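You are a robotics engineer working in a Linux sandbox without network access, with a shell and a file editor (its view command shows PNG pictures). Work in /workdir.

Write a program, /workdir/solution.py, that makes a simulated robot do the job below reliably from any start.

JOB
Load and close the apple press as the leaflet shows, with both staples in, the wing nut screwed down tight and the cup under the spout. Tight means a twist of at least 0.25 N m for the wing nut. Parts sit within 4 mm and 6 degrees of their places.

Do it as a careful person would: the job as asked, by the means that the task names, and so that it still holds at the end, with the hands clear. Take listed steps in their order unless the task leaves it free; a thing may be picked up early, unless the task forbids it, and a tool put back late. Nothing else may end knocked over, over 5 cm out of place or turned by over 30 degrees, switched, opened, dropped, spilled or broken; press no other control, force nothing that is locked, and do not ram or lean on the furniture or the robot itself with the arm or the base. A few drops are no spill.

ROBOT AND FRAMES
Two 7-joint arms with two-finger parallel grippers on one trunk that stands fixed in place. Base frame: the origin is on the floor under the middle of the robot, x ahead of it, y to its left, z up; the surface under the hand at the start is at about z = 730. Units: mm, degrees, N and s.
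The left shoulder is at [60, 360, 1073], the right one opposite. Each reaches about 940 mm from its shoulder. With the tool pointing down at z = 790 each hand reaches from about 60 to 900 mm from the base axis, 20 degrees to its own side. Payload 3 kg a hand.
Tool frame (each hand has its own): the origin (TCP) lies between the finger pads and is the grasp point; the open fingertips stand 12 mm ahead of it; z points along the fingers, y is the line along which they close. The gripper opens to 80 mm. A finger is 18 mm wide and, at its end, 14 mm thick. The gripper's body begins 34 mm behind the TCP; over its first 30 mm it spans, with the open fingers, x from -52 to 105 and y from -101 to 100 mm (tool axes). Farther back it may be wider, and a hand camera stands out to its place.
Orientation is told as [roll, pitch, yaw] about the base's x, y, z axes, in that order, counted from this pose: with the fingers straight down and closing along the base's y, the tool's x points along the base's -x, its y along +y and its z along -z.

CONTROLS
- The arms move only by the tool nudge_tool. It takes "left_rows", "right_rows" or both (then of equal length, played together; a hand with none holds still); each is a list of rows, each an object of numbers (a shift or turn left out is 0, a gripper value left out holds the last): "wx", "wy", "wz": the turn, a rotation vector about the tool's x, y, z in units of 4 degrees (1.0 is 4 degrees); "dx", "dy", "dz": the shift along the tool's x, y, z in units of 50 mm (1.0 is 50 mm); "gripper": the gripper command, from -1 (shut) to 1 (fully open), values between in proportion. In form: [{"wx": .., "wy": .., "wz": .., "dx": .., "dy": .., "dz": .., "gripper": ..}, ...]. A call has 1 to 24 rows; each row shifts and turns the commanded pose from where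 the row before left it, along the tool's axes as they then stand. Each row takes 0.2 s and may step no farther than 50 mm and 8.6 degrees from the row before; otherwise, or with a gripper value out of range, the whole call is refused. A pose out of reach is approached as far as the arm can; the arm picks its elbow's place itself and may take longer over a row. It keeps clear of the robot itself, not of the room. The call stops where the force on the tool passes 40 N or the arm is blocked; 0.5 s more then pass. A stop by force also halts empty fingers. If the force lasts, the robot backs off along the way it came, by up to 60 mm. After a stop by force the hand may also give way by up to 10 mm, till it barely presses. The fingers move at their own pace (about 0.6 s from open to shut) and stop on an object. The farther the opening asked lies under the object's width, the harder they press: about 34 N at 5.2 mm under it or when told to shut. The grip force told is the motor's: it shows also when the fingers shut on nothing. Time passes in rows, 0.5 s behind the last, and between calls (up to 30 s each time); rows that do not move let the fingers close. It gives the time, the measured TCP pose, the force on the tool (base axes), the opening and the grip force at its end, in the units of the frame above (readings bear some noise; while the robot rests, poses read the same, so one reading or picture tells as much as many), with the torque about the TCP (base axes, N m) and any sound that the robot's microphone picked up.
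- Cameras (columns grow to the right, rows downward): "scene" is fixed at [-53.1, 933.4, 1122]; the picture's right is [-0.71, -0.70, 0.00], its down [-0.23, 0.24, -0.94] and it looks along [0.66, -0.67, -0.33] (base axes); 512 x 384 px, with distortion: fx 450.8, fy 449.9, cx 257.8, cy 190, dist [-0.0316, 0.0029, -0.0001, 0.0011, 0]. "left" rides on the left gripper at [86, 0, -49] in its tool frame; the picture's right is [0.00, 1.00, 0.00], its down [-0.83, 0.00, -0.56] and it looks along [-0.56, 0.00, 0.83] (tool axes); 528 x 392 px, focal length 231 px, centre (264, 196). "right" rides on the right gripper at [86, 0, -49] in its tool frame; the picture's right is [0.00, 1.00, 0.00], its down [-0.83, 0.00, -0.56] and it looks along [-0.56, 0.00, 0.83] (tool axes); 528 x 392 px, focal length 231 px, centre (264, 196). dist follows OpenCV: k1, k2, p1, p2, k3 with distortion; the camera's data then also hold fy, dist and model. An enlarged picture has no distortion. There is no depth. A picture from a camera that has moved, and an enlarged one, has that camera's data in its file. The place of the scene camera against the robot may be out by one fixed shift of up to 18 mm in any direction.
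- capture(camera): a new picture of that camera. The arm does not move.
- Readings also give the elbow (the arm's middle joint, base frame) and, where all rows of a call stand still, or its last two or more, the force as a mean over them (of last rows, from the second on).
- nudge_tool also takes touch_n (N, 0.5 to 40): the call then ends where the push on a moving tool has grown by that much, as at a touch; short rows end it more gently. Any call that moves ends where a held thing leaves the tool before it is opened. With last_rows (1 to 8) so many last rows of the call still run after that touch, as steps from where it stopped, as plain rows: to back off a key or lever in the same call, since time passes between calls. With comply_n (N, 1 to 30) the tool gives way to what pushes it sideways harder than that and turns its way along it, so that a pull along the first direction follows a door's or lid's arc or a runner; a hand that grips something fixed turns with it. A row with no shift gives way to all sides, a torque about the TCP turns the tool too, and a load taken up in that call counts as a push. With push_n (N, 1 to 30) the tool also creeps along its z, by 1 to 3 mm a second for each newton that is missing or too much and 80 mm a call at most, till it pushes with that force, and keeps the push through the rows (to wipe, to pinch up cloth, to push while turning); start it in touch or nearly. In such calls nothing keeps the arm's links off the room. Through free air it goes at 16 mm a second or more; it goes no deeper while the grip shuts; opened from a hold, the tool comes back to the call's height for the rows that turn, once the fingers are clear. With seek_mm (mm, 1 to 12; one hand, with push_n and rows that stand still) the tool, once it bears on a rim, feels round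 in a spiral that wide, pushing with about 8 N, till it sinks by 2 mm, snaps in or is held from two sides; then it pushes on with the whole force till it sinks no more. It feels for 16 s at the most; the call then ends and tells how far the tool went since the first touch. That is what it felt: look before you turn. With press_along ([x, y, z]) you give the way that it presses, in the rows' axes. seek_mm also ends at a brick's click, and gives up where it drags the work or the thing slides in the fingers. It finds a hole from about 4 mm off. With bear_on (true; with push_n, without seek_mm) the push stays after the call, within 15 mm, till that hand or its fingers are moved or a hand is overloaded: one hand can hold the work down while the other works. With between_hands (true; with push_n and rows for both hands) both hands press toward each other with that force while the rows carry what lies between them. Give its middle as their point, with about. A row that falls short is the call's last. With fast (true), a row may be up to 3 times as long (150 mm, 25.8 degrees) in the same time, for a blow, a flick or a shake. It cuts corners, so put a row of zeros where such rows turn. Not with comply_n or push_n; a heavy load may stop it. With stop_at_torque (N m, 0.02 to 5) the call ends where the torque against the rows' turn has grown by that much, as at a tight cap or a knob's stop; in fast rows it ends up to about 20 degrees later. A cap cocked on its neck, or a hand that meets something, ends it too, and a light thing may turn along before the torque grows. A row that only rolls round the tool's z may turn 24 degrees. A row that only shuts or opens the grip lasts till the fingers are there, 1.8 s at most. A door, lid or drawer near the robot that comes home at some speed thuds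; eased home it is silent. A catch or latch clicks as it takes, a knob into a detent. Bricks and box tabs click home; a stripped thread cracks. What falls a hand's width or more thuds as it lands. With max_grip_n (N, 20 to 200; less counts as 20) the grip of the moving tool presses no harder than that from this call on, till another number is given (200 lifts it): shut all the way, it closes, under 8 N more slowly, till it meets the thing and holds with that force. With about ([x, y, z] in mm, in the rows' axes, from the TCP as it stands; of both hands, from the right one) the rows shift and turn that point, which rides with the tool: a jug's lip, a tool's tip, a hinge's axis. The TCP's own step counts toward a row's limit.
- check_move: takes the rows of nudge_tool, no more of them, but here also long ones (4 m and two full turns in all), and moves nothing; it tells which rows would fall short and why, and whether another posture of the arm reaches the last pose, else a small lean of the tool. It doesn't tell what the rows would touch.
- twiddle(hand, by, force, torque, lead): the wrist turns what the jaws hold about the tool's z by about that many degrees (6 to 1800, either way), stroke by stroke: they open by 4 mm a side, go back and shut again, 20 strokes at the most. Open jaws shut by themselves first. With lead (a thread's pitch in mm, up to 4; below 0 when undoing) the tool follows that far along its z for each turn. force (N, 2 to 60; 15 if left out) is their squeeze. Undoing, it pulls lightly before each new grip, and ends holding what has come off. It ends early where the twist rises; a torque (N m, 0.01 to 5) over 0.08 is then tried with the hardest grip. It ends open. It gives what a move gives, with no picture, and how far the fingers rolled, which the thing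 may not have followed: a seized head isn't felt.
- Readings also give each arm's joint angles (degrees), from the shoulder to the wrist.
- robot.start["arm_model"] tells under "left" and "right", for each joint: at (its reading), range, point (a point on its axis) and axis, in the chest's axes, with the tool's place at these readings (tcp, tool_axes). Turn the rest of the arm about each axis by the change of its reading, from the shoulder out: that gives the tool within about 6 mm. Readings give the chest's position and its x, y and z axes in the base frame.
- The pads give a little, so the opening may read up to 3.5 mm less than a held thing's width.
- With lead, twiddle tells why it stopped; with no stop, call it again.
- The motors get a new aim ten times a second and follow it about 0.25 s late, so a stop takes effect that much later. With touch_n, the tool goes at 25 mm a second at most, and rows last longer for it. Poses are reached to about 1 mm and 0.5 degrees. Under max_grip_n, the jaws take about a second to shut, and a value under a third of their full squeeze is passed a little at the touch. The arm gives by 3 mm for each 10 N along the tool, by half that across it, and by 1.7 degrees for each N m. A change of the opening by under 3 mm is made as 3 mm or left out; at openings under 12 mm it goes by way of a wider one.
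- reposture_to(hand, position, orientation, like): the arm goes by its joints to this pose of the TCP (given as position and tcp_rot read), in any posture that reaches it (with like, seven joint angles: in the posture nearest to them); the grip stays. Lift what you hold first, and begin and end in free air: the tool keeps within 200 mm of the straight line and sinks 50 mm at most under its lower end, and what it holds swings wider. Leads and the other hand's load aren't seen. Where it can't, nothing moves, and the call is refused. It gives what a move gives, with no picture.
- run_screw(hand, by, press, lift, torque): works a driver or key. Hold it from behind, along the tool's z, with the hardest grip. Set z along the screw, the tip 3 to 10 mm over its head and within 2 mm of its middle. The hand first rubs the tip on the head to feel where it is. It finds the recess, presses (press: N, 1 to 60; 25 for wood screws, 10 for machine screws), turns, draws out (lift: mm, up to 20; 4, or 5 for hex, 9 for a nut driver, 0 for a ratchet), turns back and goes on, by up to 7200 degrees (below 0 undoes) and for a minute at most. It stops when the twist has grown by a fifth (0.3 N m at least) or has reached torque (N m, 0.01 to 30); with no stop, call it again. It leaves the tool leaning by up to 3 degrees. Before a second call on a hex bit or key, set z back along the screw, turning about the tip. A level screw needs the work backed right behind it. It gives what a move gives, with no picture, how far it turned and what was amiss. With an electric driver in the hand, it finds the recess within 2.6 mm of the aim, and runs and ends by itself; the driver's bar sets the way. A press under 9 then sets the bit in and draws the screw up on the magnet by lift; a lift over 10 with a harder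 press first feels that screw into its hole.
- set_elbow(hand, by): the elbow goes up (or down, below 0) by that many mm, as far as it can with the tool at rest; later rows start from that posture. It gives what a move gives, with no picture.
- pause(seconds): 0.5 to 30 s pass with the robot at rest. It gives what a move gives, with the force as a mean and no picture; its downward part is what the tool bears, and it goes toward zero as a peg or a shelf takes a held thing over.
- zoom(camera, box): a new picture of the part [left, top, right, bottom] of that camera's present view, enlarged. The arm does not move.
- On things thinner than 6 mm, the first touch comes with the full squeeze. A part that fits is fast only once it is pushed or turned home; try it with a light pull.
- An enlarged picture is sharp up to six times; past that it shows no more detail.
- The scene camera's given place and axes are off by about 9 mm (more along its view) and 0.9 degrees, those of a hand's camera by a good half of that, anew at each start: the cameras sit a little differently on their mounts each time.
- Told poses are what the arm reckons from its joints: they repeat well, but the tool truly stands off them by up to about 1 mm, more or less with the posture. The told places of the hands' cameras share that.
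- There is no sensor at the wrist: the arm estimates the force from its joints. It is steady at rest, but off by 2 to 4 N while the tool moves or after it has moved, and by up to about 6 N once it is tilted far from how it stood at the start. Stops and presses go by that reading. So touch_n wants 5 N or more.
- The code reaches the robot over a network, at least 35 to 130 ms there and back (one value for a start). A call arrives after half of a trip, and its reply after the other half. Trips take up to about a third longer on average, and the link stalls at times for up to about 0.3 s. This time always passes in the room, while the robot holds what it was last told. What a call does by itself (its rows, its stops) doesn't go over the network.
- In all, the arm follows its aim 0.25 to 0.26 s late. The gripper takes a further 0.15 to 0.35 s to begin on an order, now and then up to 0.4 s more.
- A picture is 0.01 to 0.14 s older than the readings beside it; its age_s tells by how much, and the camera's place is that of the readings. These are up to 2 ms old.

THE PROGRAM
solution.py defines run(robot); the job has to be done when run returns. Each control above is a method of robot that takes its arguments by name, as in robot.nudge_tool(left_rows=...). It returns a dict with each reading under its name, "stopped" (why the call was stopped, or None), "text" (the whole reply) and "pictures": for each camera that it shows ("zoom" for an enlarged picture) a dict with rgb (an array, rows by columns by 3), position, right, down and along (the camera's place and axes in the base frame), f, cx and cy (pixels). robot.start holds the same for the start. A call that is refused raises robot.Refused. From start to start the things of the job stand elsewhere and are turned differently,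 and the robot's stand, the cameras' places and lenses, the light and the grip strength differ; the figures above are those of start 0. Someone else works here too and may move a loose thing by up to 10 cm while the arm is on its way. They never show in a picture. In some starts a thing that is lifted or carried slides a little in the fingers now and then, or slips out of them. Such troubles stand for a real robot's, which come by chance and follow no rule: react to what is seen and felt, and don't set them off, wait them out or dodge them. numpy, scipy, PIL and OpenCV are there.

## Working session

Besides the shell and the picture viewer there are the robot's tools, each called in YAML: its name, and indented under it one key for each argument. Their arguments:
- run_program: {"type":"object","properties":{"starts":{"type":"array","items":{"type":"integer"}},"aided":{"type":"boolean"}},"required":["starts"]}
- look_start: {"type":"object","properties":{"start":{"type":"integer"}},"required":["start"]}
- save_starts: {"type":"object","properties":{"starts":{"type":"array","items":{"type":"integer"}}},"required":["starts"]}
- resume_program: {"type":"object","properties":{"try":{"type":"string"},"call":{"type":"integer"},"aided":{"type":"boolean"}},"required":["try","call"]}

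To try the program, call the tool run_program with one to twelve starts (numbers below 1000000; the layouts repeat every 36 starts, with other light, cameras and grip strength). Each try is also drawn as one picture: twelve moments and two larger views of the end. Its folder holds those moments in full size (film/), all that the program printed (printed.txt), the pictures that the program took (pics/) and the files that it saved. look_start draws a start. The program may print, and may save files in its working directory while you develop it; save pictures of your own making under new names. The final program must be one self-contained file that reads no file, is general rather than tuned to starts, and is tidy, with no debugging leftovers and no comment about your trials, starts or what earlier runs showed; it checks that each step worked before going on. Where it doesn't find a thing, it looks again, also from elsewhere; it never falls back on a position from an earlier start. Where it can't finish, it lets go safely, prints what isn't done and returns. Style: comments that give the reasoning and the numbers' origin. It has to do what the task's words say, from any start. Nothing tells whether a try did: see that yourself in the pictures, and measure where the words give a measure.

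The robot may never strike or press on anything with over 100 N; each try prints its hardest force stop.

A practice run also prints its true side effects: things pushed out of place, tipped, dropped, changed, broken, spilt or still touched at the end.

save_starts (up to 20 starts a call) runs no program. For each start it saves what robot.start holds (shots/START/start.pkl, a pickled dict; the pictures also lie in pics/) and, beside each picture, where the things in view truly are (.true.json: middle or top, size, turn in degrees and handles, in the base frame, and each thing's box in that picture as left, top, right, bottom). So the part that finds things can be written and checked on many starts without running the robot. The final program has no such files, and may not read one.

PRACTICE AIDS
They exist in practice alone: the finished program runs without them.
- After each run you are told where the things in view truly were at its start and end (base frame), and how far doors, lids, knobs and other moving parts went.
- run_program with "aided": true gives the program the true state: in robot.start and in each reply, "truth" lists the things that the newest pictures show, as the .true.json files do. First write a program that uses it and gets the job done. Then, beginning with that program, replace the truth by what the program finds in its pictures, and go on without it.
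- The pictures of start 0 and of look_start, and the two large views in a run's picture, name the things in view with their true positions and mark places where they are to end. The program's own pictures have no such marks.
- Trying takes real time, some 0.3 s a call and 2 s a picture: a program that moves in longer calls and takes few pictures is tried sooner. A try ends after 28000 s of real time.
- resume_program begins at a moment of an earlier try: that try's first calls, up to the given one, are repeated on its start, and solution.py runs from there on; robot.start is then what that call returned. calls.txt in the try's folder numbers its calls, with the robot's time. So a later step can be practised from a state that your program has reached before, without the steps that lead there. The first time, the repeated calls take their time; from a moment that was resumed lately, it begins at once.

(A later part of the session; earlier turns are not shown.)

```bash
cd /workdir; cat dev/src/50_vision.py
```

```text
# ---------------------------------------------------------------- measuring in pictures

FAR = 5000.0  # the depth of a pixel that shows nothing known
# From red, green and blue to brightness and two colour contrasts that are near 0 on warm grey.
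OPPONENTS = np.float32([[0.33, 1.2, 0], [0.34, -1.35, 1.2], [0.33, 0, -1.45]])
DRAWS = np.vstack([np.zeros(6), np.random.default_rng(0).normal(size=(799, 6))])  # trial steps of a search


def sample(image, pixels):
    """The image's values at an array of pixels; 0 outside it."""
    shape = pixels.shape[:-1] + image.shape[2:]
    if not pixels.size:
        return np.zeros(shape)
    return cv2.remap(image, np.float32(pixels).reshape(len(pixels), -1, 2), None, cv2.INTER_LINEAR).reshape(shape)


def doubled(normals):
    """Directions with their angle doubled, so that both signs of a contrast count alike."""
    x, y = normals[..., 0], normals[..., 1]
    return np.stack([x * x - y * y, 2 * x * y], -1)


def edges_of(colours):
    """Two fields of doubled directions: the edges' energy, and thin edges of strength 0 to 1."""
    dx, dy = (cv2.Sobel(colours, cv2.CV_32F, *order) / 8 for order in ((1, 0), (0, 1)))
    energy = np.dstack([(dx * dx - dy * dy).sum(2), (2 * dx * dy).sum(2)])
    size = norm(energy, axis=2) + 1e-6
    slope, angle = np.sqrt(size), np.arctan2(energy[..., 1], energy[..., 0]) / 2
    gradient = np.int16(100 * slope * np.cos(angle)), np.int16(100 * slope * np.sin(angle))
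    crest = cv2.Canny(*gradient, 1, 1, L2gradient=True) > 0
    return energy, energy * (crest * strength(slope, cv2.GaussianBlur(colours[..., 0], (0, 0), 2)) / size)[..., None]


def strength(slope, brightness):
    """0 for the grain and the table's mottling (under 1.5 % a pixel), 1 for a plain edge (5 %)."""
    return np.clip((slope / (brightness + 30) - 0.015) / 0.035, 0, 1)


def spread_out(thin, blur):
    """Thin edges blurred so that they keep their strength in their middle."""
    return cv2.GaussianBlur(thin, (0, 0), blur) * np.float32(blur * np.sqrt(2 * np.pi))


class Camera:
    """How a hand camera truly sits against its told place, and the tint of the table in it."""

    def __init__(self):
        self.pose = np.eye(4)
        self.tint = None


class View:
    """A hand camera's picture, with the fingers that stand in it."""

    def __init__(self, picture, camera, tool, opening):
        self.camera, self.tool, self.fingers = camera, tool, fingers_at(tool, opening)
        axes = np.array([picture["right"], picture["down"], picture["along"]]).T
        self.told = frame(picture["position"], Rotation.from_matrix(axes).as_matrix())
        self.focal, self.centre = picture["f"], np.array([picture["cx"], picture["cy"]]) - 0.5
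        self.colours = cv2.GaussianBlur(np.float32(picture["rgb"]), (0, 0), 0.8) @ OPPONENTS
        self.energy, self.thin = edges_of(self.colours)
        self.blurred, self.likenesses = {}, {}
        self.inside = np.pad(np.full(np.subtract(self.colours.shape[:2], 6), 255, np.uint8), 3)  # all but the border

    @cached_property
    def free(self):
        """The part of the picture that is inside, and not behind the gripper's body or its fingers."""
        mask = self.inside.copy()
        cv2.fillConvexPoly(mask, self.hull(apply(self.tool, box(-20, 20, -100, 100, -60, -34))), 0)
        for finger in self.fingers:
            for solid in FINGER.solids:
                corners = solid.corners[:, None] + 1.2 * box(-1, 1, -1, 1, -1, 1)
                cv2.fillConvexPoly(mask, self.hull(apply(finger.pose, corners.reshape(-1, 3))), 0)
        return mask

    @property
    def pose(self):
        return self.told @ self.camera.pose

    @property
    def tints(self):
        """Red against green and green against blue, as logarithms: shade hardly changes them."""
        logs = np.log(self.colours @ inv(OPPONENTS) + 6)
        return cv2.GaussianBlur(logs[..., :2] - logs[..., 1:], (0, 0), 1.0)

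    def hull(self, points):
        return cv2.convexHull(np.int32(np.rint(self.project(points))))

    def depths(self, things):
        """For each pixel how far off the nearest of the things is; 0 where the view is not free."""
        pixels = np.mgrid[:self.free.shape[0]:2, :self.free.shape[1]:2][::-1].transpose(1, 2, 0) + 0.5
        rays = np.dstack([(pixels - self.centre) / self.focal, np.ones(pixels.shape[:2])]) @ self.pose[:3, :3].T
        rays = (rays / norm(rays, axis=2, keepdims=True)).reshape(-1, 3)
        depths = np.min([np.full(len(rays), FAR)] + [thing.reach(self.pose[:3, 3], rays) for thing in things], 0)
        depths = cv2.resize(np.float32(depths).reshape(pixels.shape[:2]), self.free.shape[::-1], interpolation=0)
        return (self.free > 0) * cv2.erode(depths, np.ones((3, 3)))

    def sees(self, points, scene, mask):
        """Which points lie within the mask and behind nothing of the scene."""
        seen, eye = sample(mask, self.project(points)) == 255, self.pose[:3, 3]
        distance = norm(points - eye, axis=1)
        rays = (points - eye) / distance[:, None]
        for thing in scene:
            if seen.any():
                seen[seen] = thing.reach(eye, rays[seen]) > distance[seen] - 0.4
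        return seen

    def project(self, points):
        local = apply(inv(self.pose), points)
        return local[..., :2] / np.maximum(local[..., 2:], 1.0) * self.focal + self.centre

    def rates(self, points, pivot):
        """How the points' pixels move with three shifts (per mm) and three turns (per degree) of the pivot."""
        axes = self.pose[:3, :3].T @ pivot[:3, :3]
        local = apply(inv(self.pose), points)
        turns = np.cross(axes.T, (local - apply(inv(self.pose), pivot[:3, 3]))[:, None]) * np.radians(1)
        moves = np.concatenate([np.broadcast_to(axes.T, turns.shape), turns], 1) / local[:, None, 2:]
        return self.focal * (moves[..., :2] - moves[..., 2:] * (local[:, :2] / local[:, 2:])[:, None])

    def trace(self, thing, scene):
        """What is in sight of a thing's outline: points some 3 pixels apart, their pixels and normals."""
        points, directions = thing.kind.shape.outline(apply(inv(thing.pose), self.pose[:3, 3]), 3 / self.focal)
        points, directions = apply(thing.pose, points), directions @ thing.pose[:3, :3].T
        seen = self.sees(points, besides(scene, thing), self.inside if thing.kind is FINGERTIP else self.free)
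        points, pixels = points[seen], self.project(points[seen])
        normals = (self.project(points + 0.1 * directions[seen]) - pixels)[:, ::-1] * [1, -1]
        return points, pixels, normals / (norm(normals, axis=1)[:, None] + 1e-9)

    def agreement(self, pixels, normals, blur):
        """How well edges within about blur pixels run across the normals, summed over the last axis."""
        if blur not in self.blurred:
            self.blurred[blur] = np.int16(1000 * spread_out(self.thin, blur))  # in thousandths, to save memory
        return np.clip((sample(self.blurred[blur], pixels) * doubled(normals / 1000 ** 0.5)).sum(-1), 0, 1).sum(-1)

    def edges(self, pixels, normals, reach):
        """How far along each normal the likeliest edge within reach lies, and its strength."""
        steps = np.arange(-int(reach) - 2.0, int(reach) + 3)
        across = pixels[:, None] + steps[:, None] * normals[:, None]
        along = np.array([-1.5, 0, 1.5])[:, None] * (normals[:, ::-1] * [1, -1])[:, None, None]
        energy = sample(self.energy, across[:, :, None] + along).mean(2)
        slope = np.sqrt(np.maximum((energy * doubled(normals)[:, None]).sum(2), 0))
        before, peak, after = slope[:, :-2], slope[:, 1:-1], slope[:, 2:]
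        places = steps[1:-1] + np.clip(0.5 * (after - before) / np.maximum(2 * peak - before - after, 1e-6), -0.5, 0.5)
        strong = strength(peak, sample(self.colours, across[:, 1:-1])[..., 0]) * ((peak >= before) & (peak > after))
        best = np.arange(len(pixels)), (strong * peak ** 0.3 * np.exp(-(places / reach) ** 2)).argmax(1)
        return places[best], strong[best]

    def likeness(self, kind):
        """0 to 1: the kind's hue within some 20 degrees, at half its saturation or more; for print, many edges."""
        if kind not in self.likenesses and kind.tint is None:
            self.likenesses = {kind: np.minimum(cv2.GaussianBlur(norm(self.thin, axis=2), (0, 0), 7) * 12, 1)}
        elif kind not in self.likenesses:
            tint = (self.tints - self.camera.tint) @ np.complex64([1, 1j]) / complex(*kind.tint)
            hue, saturation = np.angle(tint, deg=True) / 22, (np.abs(tint) - 0.25) / 0.35
            self.likenesses = {kind: np.float32(np.exp(-hue ** 2) * np.clip(saturation, 0, 1))}
        return self.likenesses[kind]


class Body:
    """Things, or a camera, that may be off as one: by about spread, three shifts and three turns of the pivot."""

    def __init__(self, members, spread, pivot=None):
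        self.members, self.spread = members, np.array(spread, float)
        self.pivot = frame(members[0].middle()) if pivot is None else pivot
        self.moved = np.zeros(6)  # in units of the spread

    def move(self, step):
        change = self.pivot @ twist(step * self.spread) @ inv(self.pivot)
        for member in self.members:
            member.pose = change @ member.pose
        self.pivot = change @ self.pivot
        self.moved += step


def level(shift, turn):
    """The spread of a thing that stands on something level."""
    return shift, shift, 0, 0, 0, turn


def mount(camera):
    """The task gives a hand camera's place and axes as off by about 5 mm and 0.5 degrees."""
    return Body([camera], (3, 3, 3, 0.35, 0.35, 0.35), camera.pose)


def sightings(views, bodies, scene):
    """For each outline that the bodies move: its view, pixels and normals, and the pixels' rates."""
    slots = {member: k for k, body in enumerate(bodies) for member in body.members}
    spreads = np.array([body.spread for body in bodies])[..., None]
    for view in views:
        for thing in [member for member in slots if isinstance(member, Thing)] + view.fingers * (view.camera in slots):
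            points, pixels, normals = view.trace(thing, scene)
            if len(points):
                rates = np.zeros((len(points), len(bodies), 6, 2))
                if thing in slots:
                    rates[:, slots[thing]] = view.rates(points, bodies[slots[thing]].pivot)
                if view.camera in slots:
                    rates[:, slots[view.camera]] = -view.rates(points, view.pose)
                yield view, pixels, normals, (rates * spreads).reshape(len(points), -1, 2)


def search(views, body, scene):
    """Moves the body, coarse to fine, to where its outline meets the most edges."""
    for share in (1.0, 0.4, 0.15):
        steps, score, count = share * DRAWS * (body.spread > 0), 0.0, 1e-6
        for view, pixels, normals, rates in sightings(views, [body], scene):
            blur = 1.5 * 2 ** np.clip(np.rint(np.log2(share * np.median(norm(rates, axis=(1, 2))) / 5)), 0, 3)
            score += view.agreement(pixels[::3] + np.tensordot(steps, rates[::3], (1, 1)), normals[::3], blur)
            count += len(pixels[::3])
        # Of two steps that fit about alike, the one that stays nearer to where the body was is taken.
        body.move(steps[np.argmax(score / count - 0.004 * ((body.moved + steps) ** 2).sum(1))])


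def refine(views, bodies, scene, reaches=(3.0, 2.0, 1.5)):
    """Least squares of the outlines against the nearest edges, for all bodies together."""
    for reach in reaches:
        rows = np.vstack([np.zeros((0, 6 * len(bodies) + 2))] + [
            np.column_stack([np.einsum("nki,ni->nk", rates, normals), *view.edges(pixels, normals, reach)])
            for view, pixels, normals, rates in sightings(views, bodies, scene)])
        rates, offsets, weights = rows[:, :-2], rows[:, -2], rows[:, -1]
        moved = np.concatenate([body.moved for body in bodies])
        step = np.zeros_like(moved)
        for _ in range(5):
            # Neighbouring points share the model's errors, so each counts as 2 pixels unsure.
            weighted = rates.T * weights / (1 + (2 * (offsets - rates @ step) / reach) ** 2) ** 2 / 2.0 ** 2
            step = np.linalg.solve(weighted @ rates + np.eye(len(step)), weighted @ offsets - moved)
        for body, part in zip(bodies, step.reshape(-1, 6)):
            body.move(part)


def fit(views, body, scene):
    search(views, body, scene)
    refine(views, [body], scene)


def support(views, things, scene):
    """The share of the things' outlines in sight that lies on edges, and the number of their points."""
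    found, count = 0.0, 0
    for view, thing in itertools.product(views, things):
        _, pixels, normals = view.trace(thing, scene)
        if len(pixels):
            offsets, weights = view.edges(pixels, normals, 2.0)
            found += weights @ np.exp(-(offsets / 1.5) ** 2)
            count += len(pixels)
    return found / max(count, 1), count


def locate(views, things, scene, spreads, pivot=None, starts=None, least=25, margin=0.04):
    """Fits things that move as one and tells the support of the fit; None with no more than least points in sight.

    It tries each of the spreads from each start of the first thing. A later fit has to be better
    than an earlier one by the margin, and by more the fewer points it rests on and the farther it went.
    """
    kept, own = things[0].pose, [inv(things[0].pose) @ thing.pose for thing in things]
    best, result = -np.inf, None

    def put(pose):
        for thing, relative in zip(things, own):
            thing.pose = pose @ relative

    for spread, start in itertools.product(spreads, starts or [kept]):
        put(start)
        body = Body(things, spread, pivot)
        fit(views, body, scene)
        share, count = support(views, things, scene)
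        merit = share - 0.006 * body.moved @ body.moved
        if count > least and merit > best + margin + 4 / count:
            best, result, kept = merit, share, things[0].pose
    put(kept)
    return result


def calibrate(views, camera):
    """Finds how a camera sits from the fingers in its views.

    A fit pulls in from some 6 mm across the view and 14 mm along it. The starts cover
    four times the error that the task gives, which is greatest along the view.
    """
    fits = []
    for start in itertools.product((-4, 4), (-8, 0, 8), (-24, -8, 8, 24)):
        camera.pose = frame(start)
        for _ in range(2):
            fit(views, mount(camera), [])
        fits.append((sum(support([view], view.fingers, [])[0] for view in views), camera.pose))
    camera.pose = max(fits, key=lambda pair: pair[0])[1]


# ---------------------------------------------------------------- finding things

CELL = 3.0  # of the maps from above: about two pixels in the survey
FOUND = 0.73  # the merit of a part is over 0.8, that of a likeness on other things under 0.7
LEVEL = 6.0  # a fit that is free to tilt does so by up to 5 degrees on a part that lies level
WORKSPACE = np.array([[150.0, -660.0], [1050.0, 1020.0]])  # the corners of what the hands reach over the table


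def grid_over(window, z):
    x, y = np.meshgrid(*(np.arange(low, high, CELL) for low, high in window.T))
    return np.dstack([x, y, np.full_like(x, z)])


def overhead(views, depths, layers, grid):
    """The mean of the views' layers over a level grid. What lies at that height lines up, all else blurs."""
    total, weights = 0.0, 0.1
    for view, depth in zip(views, depths):
        pixels, eye = np.float32(view.project(grid)), view.pose[:3, 3]
        distance = norm(np.float32(grid - eye), axis=2)
        weight = np.float32((sample(depth, pixels) > distance) * ((grid[..., 2] - eye[2]) / distance) ** 2)[..., None]
        total, weights = total + weight * layers(view, pixels), weights + weight
    return total / weights


def table_tint(views):
    """Most of what the survey sees in the middle of the workspace is bare table."""
    grid = grid_over(WORKSPACE + [[150, 310], [-150, -420]], TABLE)
    return np.median(np.vstack([sample(view.tints, view.project(grid))[sample(view.free, view.project(grid)) > 0]
                                for view in views]), 0)


def table_outline(views):
    """The hull of the largest patch that has the table's tint."""
    grid = grid_over(WORKSPACE, TABLE)
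    bare = overhead(views, [view.depths([]) for view in views], lambda view, pixels: norm(
        sample(view.tints, pixels) - view.camera.tint, axis=2, keepdims=True) < 0.06, grid)[..., 0] > 0.6
    bare = cv2.morphologyEx(np.uint8(bare), cv2.MORPH_OPEN, np.ones((7, 7)))
    patches = cv2.findContours(bare, cv2.RETR_EXTERNAL, cv2.CHAIN_APPROX_SIMPLE)[0]
    return cv2.convexHull(max(patches, key=cv2.contourArea))[:, 0] * CELL + WORKSPACE[0]


def stencil(kind, pose, z):
    """A section of the part to match against maps of its colour and of edges; a perfect match gives 2."""
    size = CELL * int(kind.shape.radius / CELL + 5)
    grid = grid_over(np.array([[-size, -size], [size + 1, size + 1]]), z)
    inside = np.float32(kind.shape.holds(apply(inv(pose), grid), 1.2))
    around = cv2.dilate(inside, np.ones((7, 7))) - cv2.dilate(inside, np.ones((3, 3)))
    rim = edges_of(cv2.GaussianBlur(inside, (0, 0), 0.8)[..., None].repeat(3, 2))[0]
    return np.dstack([inside / inside.sum() - 0.6 * around / around.sum(), rim / norm(rim, axis=2).sum()])


def overlap(first, second):
    """Whether the first thing would reach into the second. Parts do sink into the stand, and prongs into holes."""
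    core = first.kind.core[first.kind.core[:, 2] > PRONG] if first.kind is STAPLE else first.kind.core
    inside = second.kind.shape.holds(apply(inv(second.pose) @ first.pose, core), 0.0)
    return second.kind is not STAND and inside.mean() > 0.06


class Finder:
    """Looks in some views for a kind of part besides the known things, within a window of the table."""

    STEP = 8.0  # between the heights at which a fallen part is looked for

    def __init__(self, views, kind, known, table, window):
        self.views, self.kind, self.known, self.window = views, kind, known, window
        self.depths, self.relief, self.maps = [view.depths(known) for view in views], Relief(known), {}
        grid = grid_over(window, TABLE)
        inside = cv2.fillConvexPoly(np.zeros(grid.shape[:2], np.uint8), np.int32((table - window[0]) / CELL), 1)
        self.inside = cv2.erode(inside, np.ones((7, 7)))[..., None]
        self.floor = np.float32(self.relief.under(grid, 0) - TABLE)

    def map_at(self, z):
        """The part's colour and the edges at a height above the table."""
        def layers(view, pixels):
            edges = spread_out(edges_of(sample(view.colours, pixels))[1], 1.2)
            return np.dstack([sample(view.likeness(self.kind), pixels), edges])

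        z = 2 * round(z / 2)
        if z not in self.maps:
            self.maps[z] = np.float16(overhead(self.views, self.depths, layers, grid_over(self.window, TABLE + z)))
        return np.float32(self.inside * self.maps[z])

    def guesses(self, rest, lifts, count):
        """The likeliest frames of the part in this rest, lifted off the table by one of the lifts."""
        stencils = [[stencil(self.kind, rest.at(0, 0, 0, yaw), z) for z in rest.levels] for yaw in rest.yaws]
        border, shape = len(stencils[0][0]) // 2, (len(rest.yaws), *self.floor.shape)
        # A part can only lie as high as something near it holds it up.
        highest = cv2.dilate(self.floor, cv2.getStructuringElement(cv2.MORPH_ELLIPSE, (2 * border - 9,) * 2))
        scores, heights = np.zeros(shape, np.float16), np.zeros(shape, np.float16)
        for lift in lifts:
            room, held_up = (self.floor < lift + self.STEP)[..., None], lift < highest + self.STEP / 2
            maps = [cv2.copyMakeBorder(room * self.map_at(lift + z), *[border] * 4, cv2.BORDER_CONSTANT)
                    for z in rest.levels]
            for best, height, sections in zip(scores, heights, stencils):
                score = held_up * np.mean([cv2.matchTemplate(*pair, cv2.TM_CCORR) for pair in zip(maps, sections)], 0)
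                height[score > best] = lift
                np.maximum(score, best, out=best)
        for _ in range(count):
            turn, row, column = best = np.unravel_index(scores.argmax(), scores.shape)
            x, y = self.window[0] + CELL * np.array([column, row])
            yield rest.at(x, y, TABLE + float(heights[best]), rest.yaws[turn])
            # What lies within 40 degrees and 18 mm of this guess is the same guess.
            turns = np.arange(turn - 4, turn + 5) % len(scores)
            scores[turns, max(row - 6, 0):row + 7, max(column - 6, 0):column + 7] = 0

    def level_fits(self, pose):
        guess = Thing(self.kind, pose)
        turn = 6 if guess.rest.period else 0
        search(self.views, Body([guess], level(5 + self.kind.shape.radius / 15, turn)), self.known)
        # A basket half also matches well when it is turned by one stave.
        for staves in (0, 1, -1) if guess.rest is BASKET.upright else (0,):
            thing = Thing(self.kind, guess.pose @ upright(0, 0, 0, staves * STAVE_PITCH))
            refine(self.views, [Body([thing], level(4, turn))], self.known)
            yield thing

    def free_fit(self, pose):
        thing = Thing(self.kind, pose)
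        for spread in ((5, 5, 6, 14, 14, 8), (3, 3, 3, 5, 5, 4)):
            fit(self.views, Body([thing], spread), self.known)
        return thing

    def merit(self, thing):
        """Mainly the outline's support, and the share of the surface in sight that has the right colour."""
        share, count = support(self.views, [thing], self.known)
        points = apply(thing.pose, self.kind.points)
        pixels = (view.project(points[view.sees(points, self.known, view.free)]) for view in self.views)
        colours = np.concatenate([sample(view.likeness(self.kind), seen) for view, seen in zip(self.views, pixels)])
        return share * count / (count + 15) + 0.4 * colours.sum() / (len(colours) + 1)

    def held_up(self, thing):
        """Whether the thing lies on something, and not in it."""
        gap = self.relief.clearance([thing.pose], self.kind.points, 4)[0]
        return gap < 5 and apply(thing.pose, self.kind.shape.corners)[:, 2].min() > TABLE - 5

    def candidates(self, seats, fallen):
        """Fitted parts, each with how much less it counts: a fit that is free to tilt matches more easily."""
        for pose in seats:
            thing = Thing(self.kind, pose)
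            refine(self.views, [Body([thing], thing.slack(2))], self.known)
            yield thing, 0.0
        for rest in self.kind.rests if fallen else self.kind.rests[:1]:
            if rest is not STAPLE.upright:
                for pose in self.guesses(rest, [0], 4 if fallen else 2 * self.kind.count + 4):
                    yield from ((thing, 0.0) for thing in self.level_fits(pose))
            for pose in self.guesses(rest, np.arange(0, self.floor.max() + self.STEP, self.STEP), 8) if fallen else ():
                thing = self.free_fit(pose)
                lying = thing.pose @ inv(thing.rest.centred)
                if tilt_of(lying) < LEVEL and abs(lying[2, 3] - TABLE) < 4:
                    levelled = thing.rest.at(*lying[:2, 3], TABLE, yaw_of(lying))
                    yield from ((thing, 0.0) for thing in self.level_fits(levelled))
                elif self.held_up(thing):
                    yield thing, 0.06

    def find(self, seats=(), fallen=False):
        """The parts in sight, the surest first: upright on the table or at one of the seats, or if fallen, anyhow."""
        ranked = [(self.merit(thing) - doubt, thing) for thing, doubt in self.candidates(seats, fallen)]
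        found, least = [], FOUND - 0.15 * (self.kind is CUP)  # the white cup gains little by its colour
        for merit, thing in sorted(ranked, key=lambda pair: -pair[0]):
            if merit > least and not any(overlap(thing, other) for other in self.known + found):
                found.append(thing)
        return found
```

```bash
cd /workdir; sed -n 1,330p dev/src/60_job.py
```

```text
# ---------------------------------------------------------------- the job

# Where the hands survey the table from: x, y, heading and lean. From 360 mm above it, well over
# the screw, the views overlap so that each spot is seen from several sides.
STATIONS = {"right": [(680, -300, 0, 0), (640, -60, 25, 0),
                      (450, -380, -70, 20), (450, -60, 60, 20), (560, -200, 160, 20)],
            "left": [(680, 250, 0, 0), (640, 600, 25, 0),
                     (430, 620, 70, 20), (450, 200, -60, 20), (560, 400, -160, 20)]}
OTHER_STATIONS = {"right": [(720, -160, -30, 0), (600, -460, -100, 10), (400, -220, 0, 15), (560, -20, 110, 15)],
                  "left": [(720, 440, 30, 0), (580, 720, 100, 10), (400, 420, 0, 15), (580, 120, -110, 15)]}
# The parts that are easiest to tell come first; what is known is left out of the later searches.
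SEARCH_ORDER = (STAND, PLATE, NUT, BOARD, LEAFLET, HOLDER, BASKET, BAG, BLOCK, CUP, STAPLE)
MOVED = 100.0  # the most that a thing is moved by, from the task
NEARBY = 2.1 * MOVED  # one that falls may roll about as far again
SEEN, HELD, GONE = 0.45, 0.4, 0.3  # an outline's support: a thing in its place has over 0.5, bare table under 0.2
IN_HAND = [(0.8, 0.5, 0.6, 0.6, 1, 0.6), (5, 0.5, 5, 2, 6, 3)]  # spreads in the tool's axes: as gripped, and slid
ASKEW = (3, 3, 4, 4, 4, 3)  # the spread of a part that may have caught on an edge
ASKEW_FALL = 15.0  # a part that has turned in the fingers touches the table this much sooner
OFF_SHIFT, OFF_TURN = 2.6, 4.5  # the task's 4 mm and 6 degrees, less the cameras' error
SUSPECT, STRAYED = 1.1, 1.25  # a part that others rest on is looked at closely, and put on anew, at so many times that
TIGHT = 0.8  # N m: the task's 0.25, with room for a reading that is off by 0.2
NUT_OPENING, OVER_WINGS = 56.0, 34.0  # between two strokes the fingers keep 10 mm or more off hub and wings
MOST_ATTEMPTS = 18  # for one part: transfers, stages on the way, and recoveries


def screw_gap(stand, points):
    """How near to the screw those of the points are that lie lower than its top."""
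    local = apply(inv(stand.pose), points)
    return norm(local[local[:, 2] < SCREW_TOP + 8, :2], axis=1).min(initial=np.inf)


class Job:
    def __init__(self, link):
        self.hands = {name: Hand(link, name) for name in HANDS}
        self.planner = Planner({name: hand.arm for name, hand in self.hands.items()})
        self.steps = leaflet_steps()
        self.things, self.table = [], None
        self.setbacks = Counter()  # for each choice of hand and grip

    # ------------------------------------------------------------ what is where

    def all_of(self, kind):
        return [thing for thing in self.things if thing.kind is kind]

    @property
    def stand(self):
        return self.all_of(STAND)[0]

    def press(self):
        return self.all_of(STAND) + [thing for thing in self.things if thing.place]

    def loose(self, *kinds):
        return [thing for thing in besides(self.things, *self.press()) if not kinds or thing.kind in kinds]

    def placed(self, kind):
        return any(thing.place for thing in self.all_of(kind))

    def missing(self):
        return [kind for kind in SEARCH_ORDER if len(self.all_of(kind)) < kind.count]

    def undone(self):
        """The open places of each step that is not done, in the leaflet's order."""
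        steps = [besides(step, *(thing.place for thing in self.things)) for step in self.steps]
        return [places for places in steps if places]

    def step_of(self, part):
        """The number of the step that has put a part in its place; below 0 if it is loose."""
        return max((k for k, step in enumerate(self.steps) if part.place in step), default=-1)

    def relief(self, hand):
        return Relief(besides(self.things, hand.thing))

    def off_screw(self, thing):
        return norm(thing.middle()[:2] - self.stand.pose[:2, 3])

    def misfit(self, thing, place):
        """How far a part is off its place, as a share of what is allowed."""
        errors, middle = [], thing.kind.shape.middle
        for pose in place.poses():
            own = inv(self.stand.pose @ pose) @ thing.pose
            turn = norm(rotvec(own[:3, :3])) if place.period else tilt_of(own)
            errors.append(max(norm(apply(own, middle) - middle) / OFF_SHIFT, turn / OFF_TURN))
        return min(errors)

    def adopt(self):
        """Counts the parts that sit in their places, up to the first open step. The nut has to be tight as well."""
        for places in self.undone():
            for place in places:
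                for part in self.loose(place.kind):
                    if part.kind is not NUT and self.misfit(part, place) < 1:
                        part.place = place
            if besides(places, *(thing.place for thing in self.things)):
                return

    # ------------------------------------------------------------ getting about

    def travel(self, hand, path, joints=None, strain=None):
        """Brings the hand to the path's start, in a posture from which it can follow the rest."""
        arm, load, relief = hand.arm, hand.load(), self.relief(hand)
        if joints is None:
            (joints,), (strain,) = arm.solve(path[:1], relief)
        cost, way, _ = arm.best_way(hand.joints, hand.pose, path, relief, load)
        # A change of posture swings the hand about, so with a load it is the last resort.
        if cost < (IMPOSSIBLE if hand.thing else min(strain + 1.6, IMPOSSIBLE)) and hand.reaches(way):
            return self.follow(hand, way)
        gate = arm.gate(path[0])
        cost, way, joints = arm.best_way(joints, path[0], [gate], relief, load)
        if cost >= IMPOSSIBLE:
            raise Trouble(f"the {hand.name} hand finds no way")
        self.rise(hand)
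        hand.reposture(gate, joints)
        self.follow(hand, way[::-1] + path[:1])

    def follow(self, hand, way):
        """The stand may have been moved since it was last seen, so the hand nears the screw by feel."""
        points = np.vstack([HOUSING_POINTS, hand.load()])
        gaps = [min([screw_gap(stand, apply(pose, points)) for stand in self.all_of(STAND)] + [MOVED + 16])
                for pose in (hand.pose, *way)]
        for wary, legs in itertools.groupby(zip(np.diff(gaps) < 0, way), key=lambda leg: leg[0]):
            # 12 N are clear of a turning arm's error in force, and well short of what shifts or tips the stand.
            options = dict(step=20.0, touch_n=12.0) if wary else dict(step=30.0, turn=7.0) if hand.thing else {}
            try:
                hand.move(*(pose for _, pose in legs), **options)
            except Trouble as trouble:
                trouble.thing = trouble.thing or (self.stand if wary else None)
                raise

    def rise(self, hand):
        gate = hand.arm.gate(hand.pose)
        _, way, _ = hand.arm.best_way(hand.joints, hand.pose, [gate], self.relief(hand), hand.load())
        hand.move(*way)

    def park(self, hand):
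        """Beside its own shoulder the hand is out of the other arm's way."""
        side = np.sign(hand.arm.shoulder[1])
        pose = frame((270, 620 * side, TABLE + 430), tool_axes(-30 * side, 0))
        if apart(hand.pose, pose)[0] > 20:
            self.travel(hand, [pose])

    def call_up(self, name):
        for hand in self.hands.values():
            if hand.name != name:
                self.park(hand)
        return self.hands[name]

    # ------------------------------------------------------------ looking

    def tour(self, name, tools):
        """The views of one hand from those of the frames that it gets to."""
        hand, views = self.call_up(name), []
        hand.jaws(80)
        for tool in tools:
            try:
                self.travel(hand, [tool])
            except Trouble as trouble:
                print(f"One view is left out: {trouble}.")
            else:
                views.append(hand.look())
        return views

    def survey(self):
        """Looks over the whole table, and again from elsewhere if something is missing."""
        views = []
        for stations in (STATIONS, OTHER_STATIONS):
            for name, spots in stations.items():
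                views += self.tour(name, [frame((x, y, TABLE + 360), tool_axes(*angles)) for x, y, *angles in spots])
            if self.table is None:
                self.first_sight(views)
            else:
                self.recognise(views, WORKSPACE)
            if not self.missing():
                return

    def first_sight(self, views):
        """The fingers show how each camera sits, the bare table its colour cast. All parts stand upright so far."""
        for hand in self.hands.values():
            own = [view for view in views if view.camera is hand.camera]
            calibrate(own, hand.camera)
            hand.camera.tint = table_tint(own)
        self.table = table_outline(views)
        for kinds in (SEARCH_ORDER[:4], SEARCH_ORDER[:-1]):
            self.find(views, [kind for kind in self.missing() if kind in kinds], WORKSPACE, fallen=False)
            # Each thing is seen from several sides, which also trims the cameras' places.
            bodies = [Body([thing], thing.slack(5)) for thing in self.things]
            refine(views, bodies + [mount(hand.camera) for hand in self.hands.values()], self.things, (4, 3, 2, 1.5))
        self.find(views, self.missing(), WORKSPACE, fallen=False)

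    def find(self, views, kinds, window, fallen):
        for kind in kinds:
            seats = [self.stand.pose @ pose for places in self.undone()[:1] for place in places
                     for pose in place.poses() if place.kind is kind and self.all_of(STAND)]
            seats += [holder.pose @ frame((0, side * HOLDER_SEAT, HOLDER_TOP - PRONG))
                      for holder in self.all_of(HOLDER) for side in (1, -1) if kind is STAPLE]
            finder = Finder(views, kind, self.things, self.table, window)
            found = finder.find(seats, fallen and bool(kind.upright.choices))  # only what is carried can fall
            self.things += found[:kind.count - len(self.all_of(kind))]

    def recognise(self, views, window):
        """Checks the things that the views show, and looks for those that are missing."""
        if self.all_of(STAND):
            self.find_press(views, window)
        for thing in self.loose():
            within = ((window[0] < thing.middle()[:2]) & (thing.middle()[:2] < window[1])).all()
            if within and self.support_of(views, thing, least=80) < SEEN:
                self.things.remove(thing)
        for part, pose in self.strays(views, STRAYED).items():
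            # It has to be put on anew, and so has all that came after it.
            later = [thing for thing in self.things if self.step_of(thing) > self.step_of(part) >= 0]
            for thing in [part, *later]:
                thing.place = None
            part.pose = pose
        self.find(views, self.missing(), window, fallen=True)
        if self.all_of(STAND):
            self.adopt()

    def strays(self, views, limit):
        """The poses of those parts of the last two steps that seem to have been pushed out of their places.

        Once the plate is on, it holds the stack down and hides it.
        """
        last, found = max(map(self.step_of, self.things), default=0), {}
        for part in [] if self.placed(PLATE) else self.press()[1:]:
            kept = part.pose
            if self.step_of(part) >= last - 1 and (self.support_of(views, part, least=80) < GONE
                                                   or self.misfit(part, part.place) > limit):
                found[part] = part.pose
            part.pose = kept
        return found

    def look_around(self, trouble):
        """Looks from several sides at the thing that a trouble was about, or at where it was last."""
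        thing, others = trouble.thing, besides(self.things, trouble.thing)
        lost = isinstance(trouble, Lost) and thing in self.loose()
        if lost:
            # The hand keeps clear of where it would have come down.
            thing.pose = shifted(thing.pose, z=-max(Relief(others).clearance([thing.pose], thing.kind.points, 0)[0], 0))
        try:
            views = self.tour(*self.planner.viewpoints(thing.middle(), Relief(self.things)))
        finally:
            self.things = others if lost else self.things
        if views:
            self.recognise(views, thing.middle()[:2] + [[-NEARBY], [NEARBY]])

    def support_of(self, views, thing, least=25):
        """Measures a thing anew and tells its outline's support; 1 if too little of it is in sight to doubt it."""
        # A part on the press is half hidden, so it takes a clearly better fit to show that it has moved.
        spreads = [thing.slack(shift) for shift in ((1, 3) if thing.place else (3,))]
        share = locate(views, [thing], self.things, spreads, least=least, margin=0.08)
        if share is None:
            return 1.0
        if thing.pose[2, 3] > TABLE + BASE_TOP / 2:
            askew = Thing(thing.kind, thing.pose)
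            better = locate(views, [askew], besides(self.things, thing), [ASKEW], least=least) or 0.0
            if better > share + 0.1 and askew.rest.tilt(askew.pose) > LEVEL:
                thing.pose, share = askew.pose, better
        return share

    def measure_press(self, views):
        share = locate(views, self.press(), self.things, [level(0.8, 0.25), level(2.5, 1)], self.stand.pose, least=60)
        if share is not None and share < GONE:
            raise Lost(self.stand)
        if self.placed(NUT):
            # Only the cup is left. From so low down the base's rounded edges mislead by up to 3 mm; the ring does not.
            ring = Thing(RING, self.stand.pose)
            locate(views, [ring], besides(self.things, self.stand), [level(2, 0)], least=60)
            shift = ring.pose @ inv(self.stand.pose)
            for thing in self.press():
                thing.pose = shift @ thing.pose

    def find_press(self, views, window):
        try:
            self.measure_press(views)
        except Lost:
            guesses = Finder(views, STAND, self.loose(), self.table, window).guesses(STAND.upright, [0], 4)
            locate(views, self.press(), self.things, [level(8, 5)], starts=[self.stand.pose, *guesses])

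    def measure_held(self, hand):
        """Takes a picture, measures how the part lies in the fingers and gives the view."""
        view, thing = hand.look(), hand.thing
        if hand.grip.exact:
            # Along the line of sight a fit can wander, so it takes a much better one to show a slide.
            starts = [thing.pose, view.tool @ inv(hand.grip.tool)]
            if (locate([view], [thing], self.things, IN_HAND, view.tool, starts, margin=0.18) or 1) < HELD:
                raise Trouble(f"the {thing.kind.name} does not lie in the fingers as it was gripped")
            hand.held = inv(view.tool) @ thing.pose
        return view

    # ------------------------------------------------------------ taking and giving

    def reach_for(self, hand, plan):
        """Brings the fingers to where the plan has them, checking on the way that all is still as it was."""
        thing, grip = plan.thing, plan.grip
        self.travel(hand, plan.path, plan.joints, plan.strain)
        if not hand.reaches(plan.path[1:]):
            raise Trouble(f"the {hand.name} arm cannot follow the way for the {thing.kind.name}")
        hand.jaws(plan.opening)
        views, planned = [hand.look()], thing.middle()
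        if self.support_of(views, thing) < SEEN:
            raise Lost(thing)
        for other in besides(self.loose(), thing):
            # 260 mm are half the gripper's body, a part's radius, and the most that the part is moved by.
            if norm(other.middle() - planned) < 260 and self.support_of(views, other, least=80) < GONE:
                raise Lost(other)
        self.measure_press(views)
        hand.move(shifted(thing.pose @ grip.tool, z=HOVER - 10))
        hand.come_to(thing, grip)
        # One more look, since the thing may have been moved during the way down.
        copy = Thing(thing.kind, thing.pose)
        if (locate([hand.look()], [copy], besides(self.things, thing), [thing.slack(2)]) or 1) < GONE:
            raise Lost(thing)

    def take(self, hand, thing, grip):
        if thing.kind is BLOCK and grip.exact:
            self.check_side(hand, thing, grip)
        hand.grasp(thing, grip)
        hand.move(*self.way_up(hand), step=12.0)
        self.measure_held(hand)

    def way_up(self, hand):
        """Frames that lift the held part. One that is under the tray or its spout is drawn out first."""
        points, stand = apply(hand.thing.pose, hand.thing.kind.points), Relief([self.stand])
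        low, outwards = points[points[:, 2] < TABLE + SPOUT_FOOT], (points.mean(0) - self.stand.pose[:3, 3]) * [1, 1, 0]
        out = np.zeros(3)
        while (stand.under(low + out, 6) > TABLE + SPOUT_FOOT).any():
            out += 4 * outwards / norm(outwards)
        return [shifted(hand.pose, *out + [0, 0, z]) for z in ((2, LIFT) if out.any() else (LIFT,))]

    def check_side(self, hand, block, grip):
```

```bash
cd /workdir; sed -n 330,640p dev/src/60_job.py
```

```text
    def check_side(self, hand, block, grip):
        """A block is 24 mm wide and 22 high. Which side is up is hard to see, but the jaws tell."""
        hand.jaws(0)
        if abs(hand.width - (24 + BLOCK_HEIGHT - grip.width)) < 0.8:
            (rest,) = besides(BLOCK.rests, block.rest)
            block.pose = block.pose @ inv(block.rest.centred) @ rest.centred
            raise Trouble("the block lies on its other side")

    def hand_over(self, giver, meeting):
        """Brings the held part to the meeting and gives the other hand, which then holds it."""
        thing, taker, grip = giver.thing, self.hands[meeting.hand], meeting.grip
        self.travel(giver, [giver.tool_for(pose) for pose in (meeting.outside(), meeting.above(), meeting.at())])
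        self.measure_held(giver)
        if hands_clash(inv(giver.held), giver.width, grip.tool, grip.width, 2.0):
            raise Trouble(f"the {thing.kind.name} has slid too far for the other hand to take it")
        self.travel(taker, [backed(meeting.at() @ grip.tool, back) for back in (WAIT, WAIT / 2, 0)])
        taker.jaws(grip.width + OPENINGS[1] + 4)
        try:
            giver.move(giver.tool_for(meeting.at()), step=30.0)
            self.measure_held(giver)
            for back in (WAIT / 2, 45):
                taker.move(backed(thing.pose @ grip.tool, back), step=25.0)
                giver.check_hold()
                scene = self.things + [Thing(GRIPPER, giver.pose), *fingers_at(giver.pose, giver.width)]
                locate([taker.look()], [thing], scene, [(1.5,) * 6])
            taker.come_to(thing, grip)
            taker.grasp(thing, grip)
            giver.let_go(OPENINGS[1])
        finally:
            # The empty hand backs away first, and then out of the other's way.
            empty = giver if taker.thing else taker
            empty.jaws(empty.width + RELEASE * (empty is taker))
            empty.move(backed(empty.pose, 30), step=8.0)
            empty.move(backed(empty.pose, WAIT - 60))
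            self.park(empty)
        self.measure_held(taker)
        return taker

    def give(self, hand, goal):
        """Carries the held part to the goal and lowers it there; it is still held afterwards."""
        self.travel(hand, [hand.tool_for(pose) for pose in (goal.outside(), goal.above(), goal.at())])
        if goal.place:
            self.measure_press([self.measure_held(hand)])
        # What catches on an edge is lifted and tried again a little to the side.
        for aside in ((0, 0), (0, 0), (1.5, 0), (0, 1.5), (-1.5, 0), (0, -1.5)):
            hand.move(hand.tool_for(goal.above()), step=15.0)
            view = self.measure_held(hand)
            if goal.place:
                self.measure_press([view])
            if goal.place and hand.thing.kind is STAPLE:
                down = self.pin(hand, goal, view, aside)
            else:
                hand.settle(hand.tool_for(goal.at(*aside, goal.rise)))
                down = hand.lower(goal.at(*aside), goal.fall if goal.place else ASKEW_FALL)
            if down:
                return
            hand.move(at_height(hand.pose, hand.tool_for(goal.above())[2, 3]), step=12.0)
        raise Trouble(f"the {hand.thing.kind.name} does not go down where it should", goal.place and self.stand)

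    def pin(self, hand, goal, view, aside):
        """Puts a staple into the lugs and tells whether it went down.

        The halves may stand too far apart for both prongs at once. So the staple tilts, one
        prong goes in a little and draws its half up, and the other one follows as it rights itself.
        """
        halves, level_pose = self.all_of(BASKET), goal.at()
        refine([view], [Body([half], level(1.5, 1.5)) for half in halves], self.things)
        holes = np.vstack([apply(half.pose, [(x, HOLE_Y, LUG_TOP) for x in (HOLE_X, -HOLE_X)]) for half in halves])
        holes = apply(inv(level_pose), holes + self.stand.pose[:3, :2] @ aside)
        lead, other = sorted(holes[np.argsort(norm(holes, axis=1))[:2]], key=lambda hole: -abs(hole[1]))
        side = np.sign(lead[1])
        line = (lead - other) / norm(lead - other)
        axes = rot([0, 0, -np.degrees(np.arcsin(side * line[0]))])

        def staple(tip, height, tilt):
            """The staple's frame with the leading tip at a height over a point."""
            at_tip = frame(tip + [0, 0, height], axes @ rot([-side * tilt, 0, 0]))
            return level_pose @ at_tip @ frame((0, -side * HOLE_Y, 0))

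        # Tilted by 15 degrees, the other prong, 24 mm away, is 6 mm higher: still clear when this one is 4 mm in.
        hand.move(hand.tool_for(staple(lead, 6, 15)), step=10.0, turn=4.0)
        hand.settle(hand.tool_for(staple(lead, 3, 15)))
        drawn = other + 2 * HOLE_Y * line
        for pose in (staple(lead, -4, 15), staple(drawn, -4, 15), staple(drawn, -5, 0), staple(drawn, -16, 0)):
            if hand.feel(hand.tool_for(pose), step=1.0):
                return False
        # With both prongs in, the staple takes the halves along to the middle.
        hand.feel(hand.tool_for(goal.at(z=PRONG - 18)), step=1.0)
        return hand.lower(hand.pose @ hand.held @ frame((0, 0, 18 - PRONG)))

    def release(self, hand, pose, ease=0.0):
        """Lets go of the part, which then stands at about this pose, and gives two views of it."""
        thing = hand.thing
        if ease:
            hand.move(shifted(hand.pose, z=ease))
        hand.let_go(RELEASE + 2)
        thing.pose = pose
        hand.move(shifted(hand.pose, z=HOVER / 2), step=10.0)
        views = [hand.look()]
        hand.move(shifted(hand.pose, z=HOVER / 2))
        return views + [hand.look()]

    def free_spot(self, hand):
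        return self.planner.free_spot(hand.name, hand.grip, hand.thing, self.relief(hand), self.table)

    def transfer(self, plan):
        hand, thing, goal = self.call_up(plan.hand), plan.thing, plan.goal
        self.reach_for(hand, plan)
        if isinstance(goal, (Drag, Flip)):
            if isinstance(goal, Drag):
                hand.draw(goal.at() @ plan.grip.tool)
            else:
                hand.turn_over(goal)
            thing.pose, thing.detours = goal.at(), thing.detours + 1
            raise Lost(thing, "has been moved to where a grip fits")
        self.take(hand, thing, plan.grip)
        if isinstance(goal, Meeting):
            hand = self.hand_over(hand, goal)
            goal = goal.onward or self.free_spot(hand)
        self.give(hand, goal)
        if thing.kind is NUT and goal.place:
            foot = hand.pose[:3, 3] - [0, 0, hand.grip.tool[2, 3]]
            thing.pose = upright(*foot, yaw_of(hand.pose @ hand.held))
            hand.thing = None
            return self.screw_down(hand, thing, goal.place)
        # The finger inside a basket half rests on the bag and would drag it along as it opens.
        views = self.release(hand, goal.at(), 2.0 * (thing.kind is BASKET and bool(goal.place)))
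        if goal.place:
            self.measure_press(views)
        if self.support_of(views, thing) < GONE:
            raise Lost(thing)
        self.adopt()
        thing.detours += not thing.place
        if goal.place and not thing.place:
            raise Trouble(f"the {thing.kind.name} seems to be off its place", thing)
        for part in self.strays(views, SUSPECT) if goal.place else ():
            raise Trouble(f"a {part.kind.name} seems to have been pushed out of its place", part)

    # ------------------------------------------------------------ the wing nut

    def screw_down(self, hand, nut, place):
        """Turns the nut, which is on the screw and in the jaws, down in half turns till it is tight."""
        for _ in range(20):  # 12 mm at a pitch of 2 mm are 12 half turns
            before = hand.pose
            tight = self.stroke(hand)
            sunk = before[2, 3] - hand.pose[2, 3]
            nut.pose = upright(*nut.pose[:3, 3] - [0, 0, sunk], yaw_of(nut.pose) + yaw_of(hand.pose @ inv(before)))
            hand.jaws(NUT_OPENING)
            hand.move(shifted(hand.pose, z=OVER_WINGS))
            if tight and nut.pose[2, 3] - (self.stand.pose @ place.pose)[2, 3] > 5:
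                raise Trouble("the wing nut jams above the plate", nut)
            if tight:
                nut.place = place
                return
            hand.roll(-180, 22.5)
            self.grip_nut(hand, nut)
        raise Trouble("the wing nut does not get tight", nut)

    def grip_nut(self, hand, nut):
        """The pads may slip on the hub, so the wings are looked at anew.

        The fingers come down 35 degrees ahead, close behind the wings, which they push once it gets hard.
        """
        foot = nut.pose[:3, 3]
        locate([hand.look()], [nut], self.things, [level(1, 3), level(1, 20)])
        nut.pose = upright(*foot, yaw_of(nut.pose))
        heading = yaw_of(hand.pose @ frame(axes=DOWN))
        tool = frame(foot + [0, 0, 21], tool_axes(heading + wrap(yaw_of(nut.pose) - 35 - heading, 180), 0))
        hand.move(shifted(tool, z=30))
        if hand.feel(tool):
            raise Trouble("the fingers touched the wing nut on their way down", nut)
        hand.settle(tool)
        hand.jaws(0)

    def stroke(self, hand):
        """Turns as far as the wrist goes, pushing lightly; tells whether the nut got tight."""
        for _ in range(8):
            room = hand.arm.roll_room(hand.joints)
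            if room > 8 and hand.roll(min(room, 240), 10, push_n=5, stop_at_torque=0.5):
                # The torque reads true only at rest, so the last of the way goes in small steps.
                for _ in range(4):
                    hand.roll(4, 2)
                    if hand.reading("wrist_torque")[2] > TIGHT:
                        hand.roll(-2, 2)
                        return True
        return False

    def resume_nut(self, nut, place):
        """Goes back to a nut that is on the screw already."""
        choices = [choice for choice in NUT.upright.choices if choice[1].exact]
        (takes,) = self.planner.takes([nut.pose], choices, Relief(self.things))
        if not takes:
            raise Trouble("no hand gets at the wing nut", nut)
        name, grip = min(takes, key=lambda choice: takes[choice][1])
        hand = self.call_up(name)
        hand.jaws(NUT_OPENING)
        self.travel(hand, [shifted(nut.pose @ grip.tool, z=OVER_WINGS)])
        self.grip_nut(hand, nut)
        self.screw_down(hand, nut, place)

    # ------------------------------------------------------------ all steps

    def advance(self, places):
        """One transfer towards filling one of the places."""
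        parts = self.loose(places[0].kind)
        if parts[0].kind is NUT and self.off_screw(parts[0]) < 4:
            return self.resume_nut(parts[0], places[0])
        # Parts on the tray (103 mm in radius) but not in their places are in the way. The top one comes off first.
        astray = [part for part in self.loose() if self.off_screw(part) < 115 and part.middle()[2] > TABLE + TRAY_FLOOR]
        if astray[1:] or besides(astray, *parts):
            parts = [max(astray, key=lambda part: part.middle()[2])]
            plans = self.planner.aside(self.things, parts[0], self.table)
        else:
            parts = astray or parts
            goals = [Goal(pose, place, self.stand) for place in places for pose in place.poses()]
            plans = self.planner.choose(self.things, parts, goals, self.table)
        if not plans:
            raise Trouble(f"no grip brings the {parts[0].kind.name} to where it has to go", parts[0])
        plan = min(plans, key=lambda plan: plan.cost + self.setbacks[plan.hand, plan.grip])
        try:
            self.transfer(plan)
        except Trouble:
            self.setbacks[plan.hand, plan.grip] += 1
            raise

    def set_down(self, hand):
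        """Puts down, by feel, what the hand still holds after a trouble."""
        thing = hand.thing
        for pose in self.way_up(hand):
            hand.feel(pose, step=10.0, touch=15.0)
        goal = self.free_spot(self.call_up(hand.name))
        self.travel(hand, [hand.tool_for(goal.at(z=2 * LIFT)), hand.tool_for(goal.at())])
        hand.lower(goal.at(), ASKEW_FALL)
        self.release(hand, goal.at())
        return Trouble(f"the {thing.kind.name} was put down", thing)

    def clear_hands(self):
        """Opens the hands a little and takes them up."""
        for hand in self.hands.values():
            if hand.pose[2, 3] < TABLE + SCREW_TOP + 80:
                hand.let_go(RELEASE)
                hand.feel(shifted(hand.pose, z=HOVER), step=10.0, touch=15.0)
                self.rise(hand)

    def recover(self, troubles):
        """Frees the hands and looks at what the troubles were about."""
        troubles += [self.set_down(hand) for hand in self.hands.values() if hand.thing]
        self.clear_hands()
        while troubles:
            trouble = troubles.pop()
            if trouble.thing in self.things:
                self.look_around(trouble)
        if self.missing():
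            self.survey()

    def work(self):
        """Goes through the steps. After each trouble it recovers, and plans anew from what it then sees."""
        for hand in self.hands.values():
            hand.move(at_height(hand.pose, TABLE + 370))
        self.survey()
        troubles, attempts = [], Counter()
        while self.undone():
            places = self.undone()[0]
            kind = places[0].kind
            attempts[tuple(places)] += 1
            if attempts[tuple(places)] > MOST_ATTEMPTS:
                raise Trouble(f"the {kind.name} does not get into its place")
            if not troubles and not (self.all_of(STAND) and self.loose(kind)):
                raise Trouble(f"the {(kind if self.all_of(STAND) else STAND).name} is not to be seen")
            try:
                if troubles:
                    self.recover(troubles)
                else:
                    self.advance(places)
            except Trouble as trouble:
                print(f"Looking again: {trouble}.")
                troubles.append(trouble)

    def leave(self):
        """Lets go safely of what is still held, and takes the hands clear of the table."""
        for hand in self.hands.values():
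            with suppress(Trouble):
                if hand.thing:
                    self.set_down(hand)
            if hand.thing:  # there is no way to a free spot, so it goes onto whatever is below
                hand.feel(at_height(hand.pose, TABLE))
                hand.let_go(RELEASE)
        self.clear_hands()
        for hand in self.hands.values():
            self.park(hand)


def run(robot):
    job = Job(Link(robot))
    for action in (job.work, job.leave):
        try:
            action()
        except Exception as error:  # whatever it is, the hands still have to let go
            print(f"Giving up: {error}.")
    undone = ", ".join(place.kind.name for places in job.undone() for place in places)
    print(f"Not done, since these are not in place: {undone}." if undone else
          "The press is loaded and closed, the wing nut is tight and the cup is under the spout.")
```

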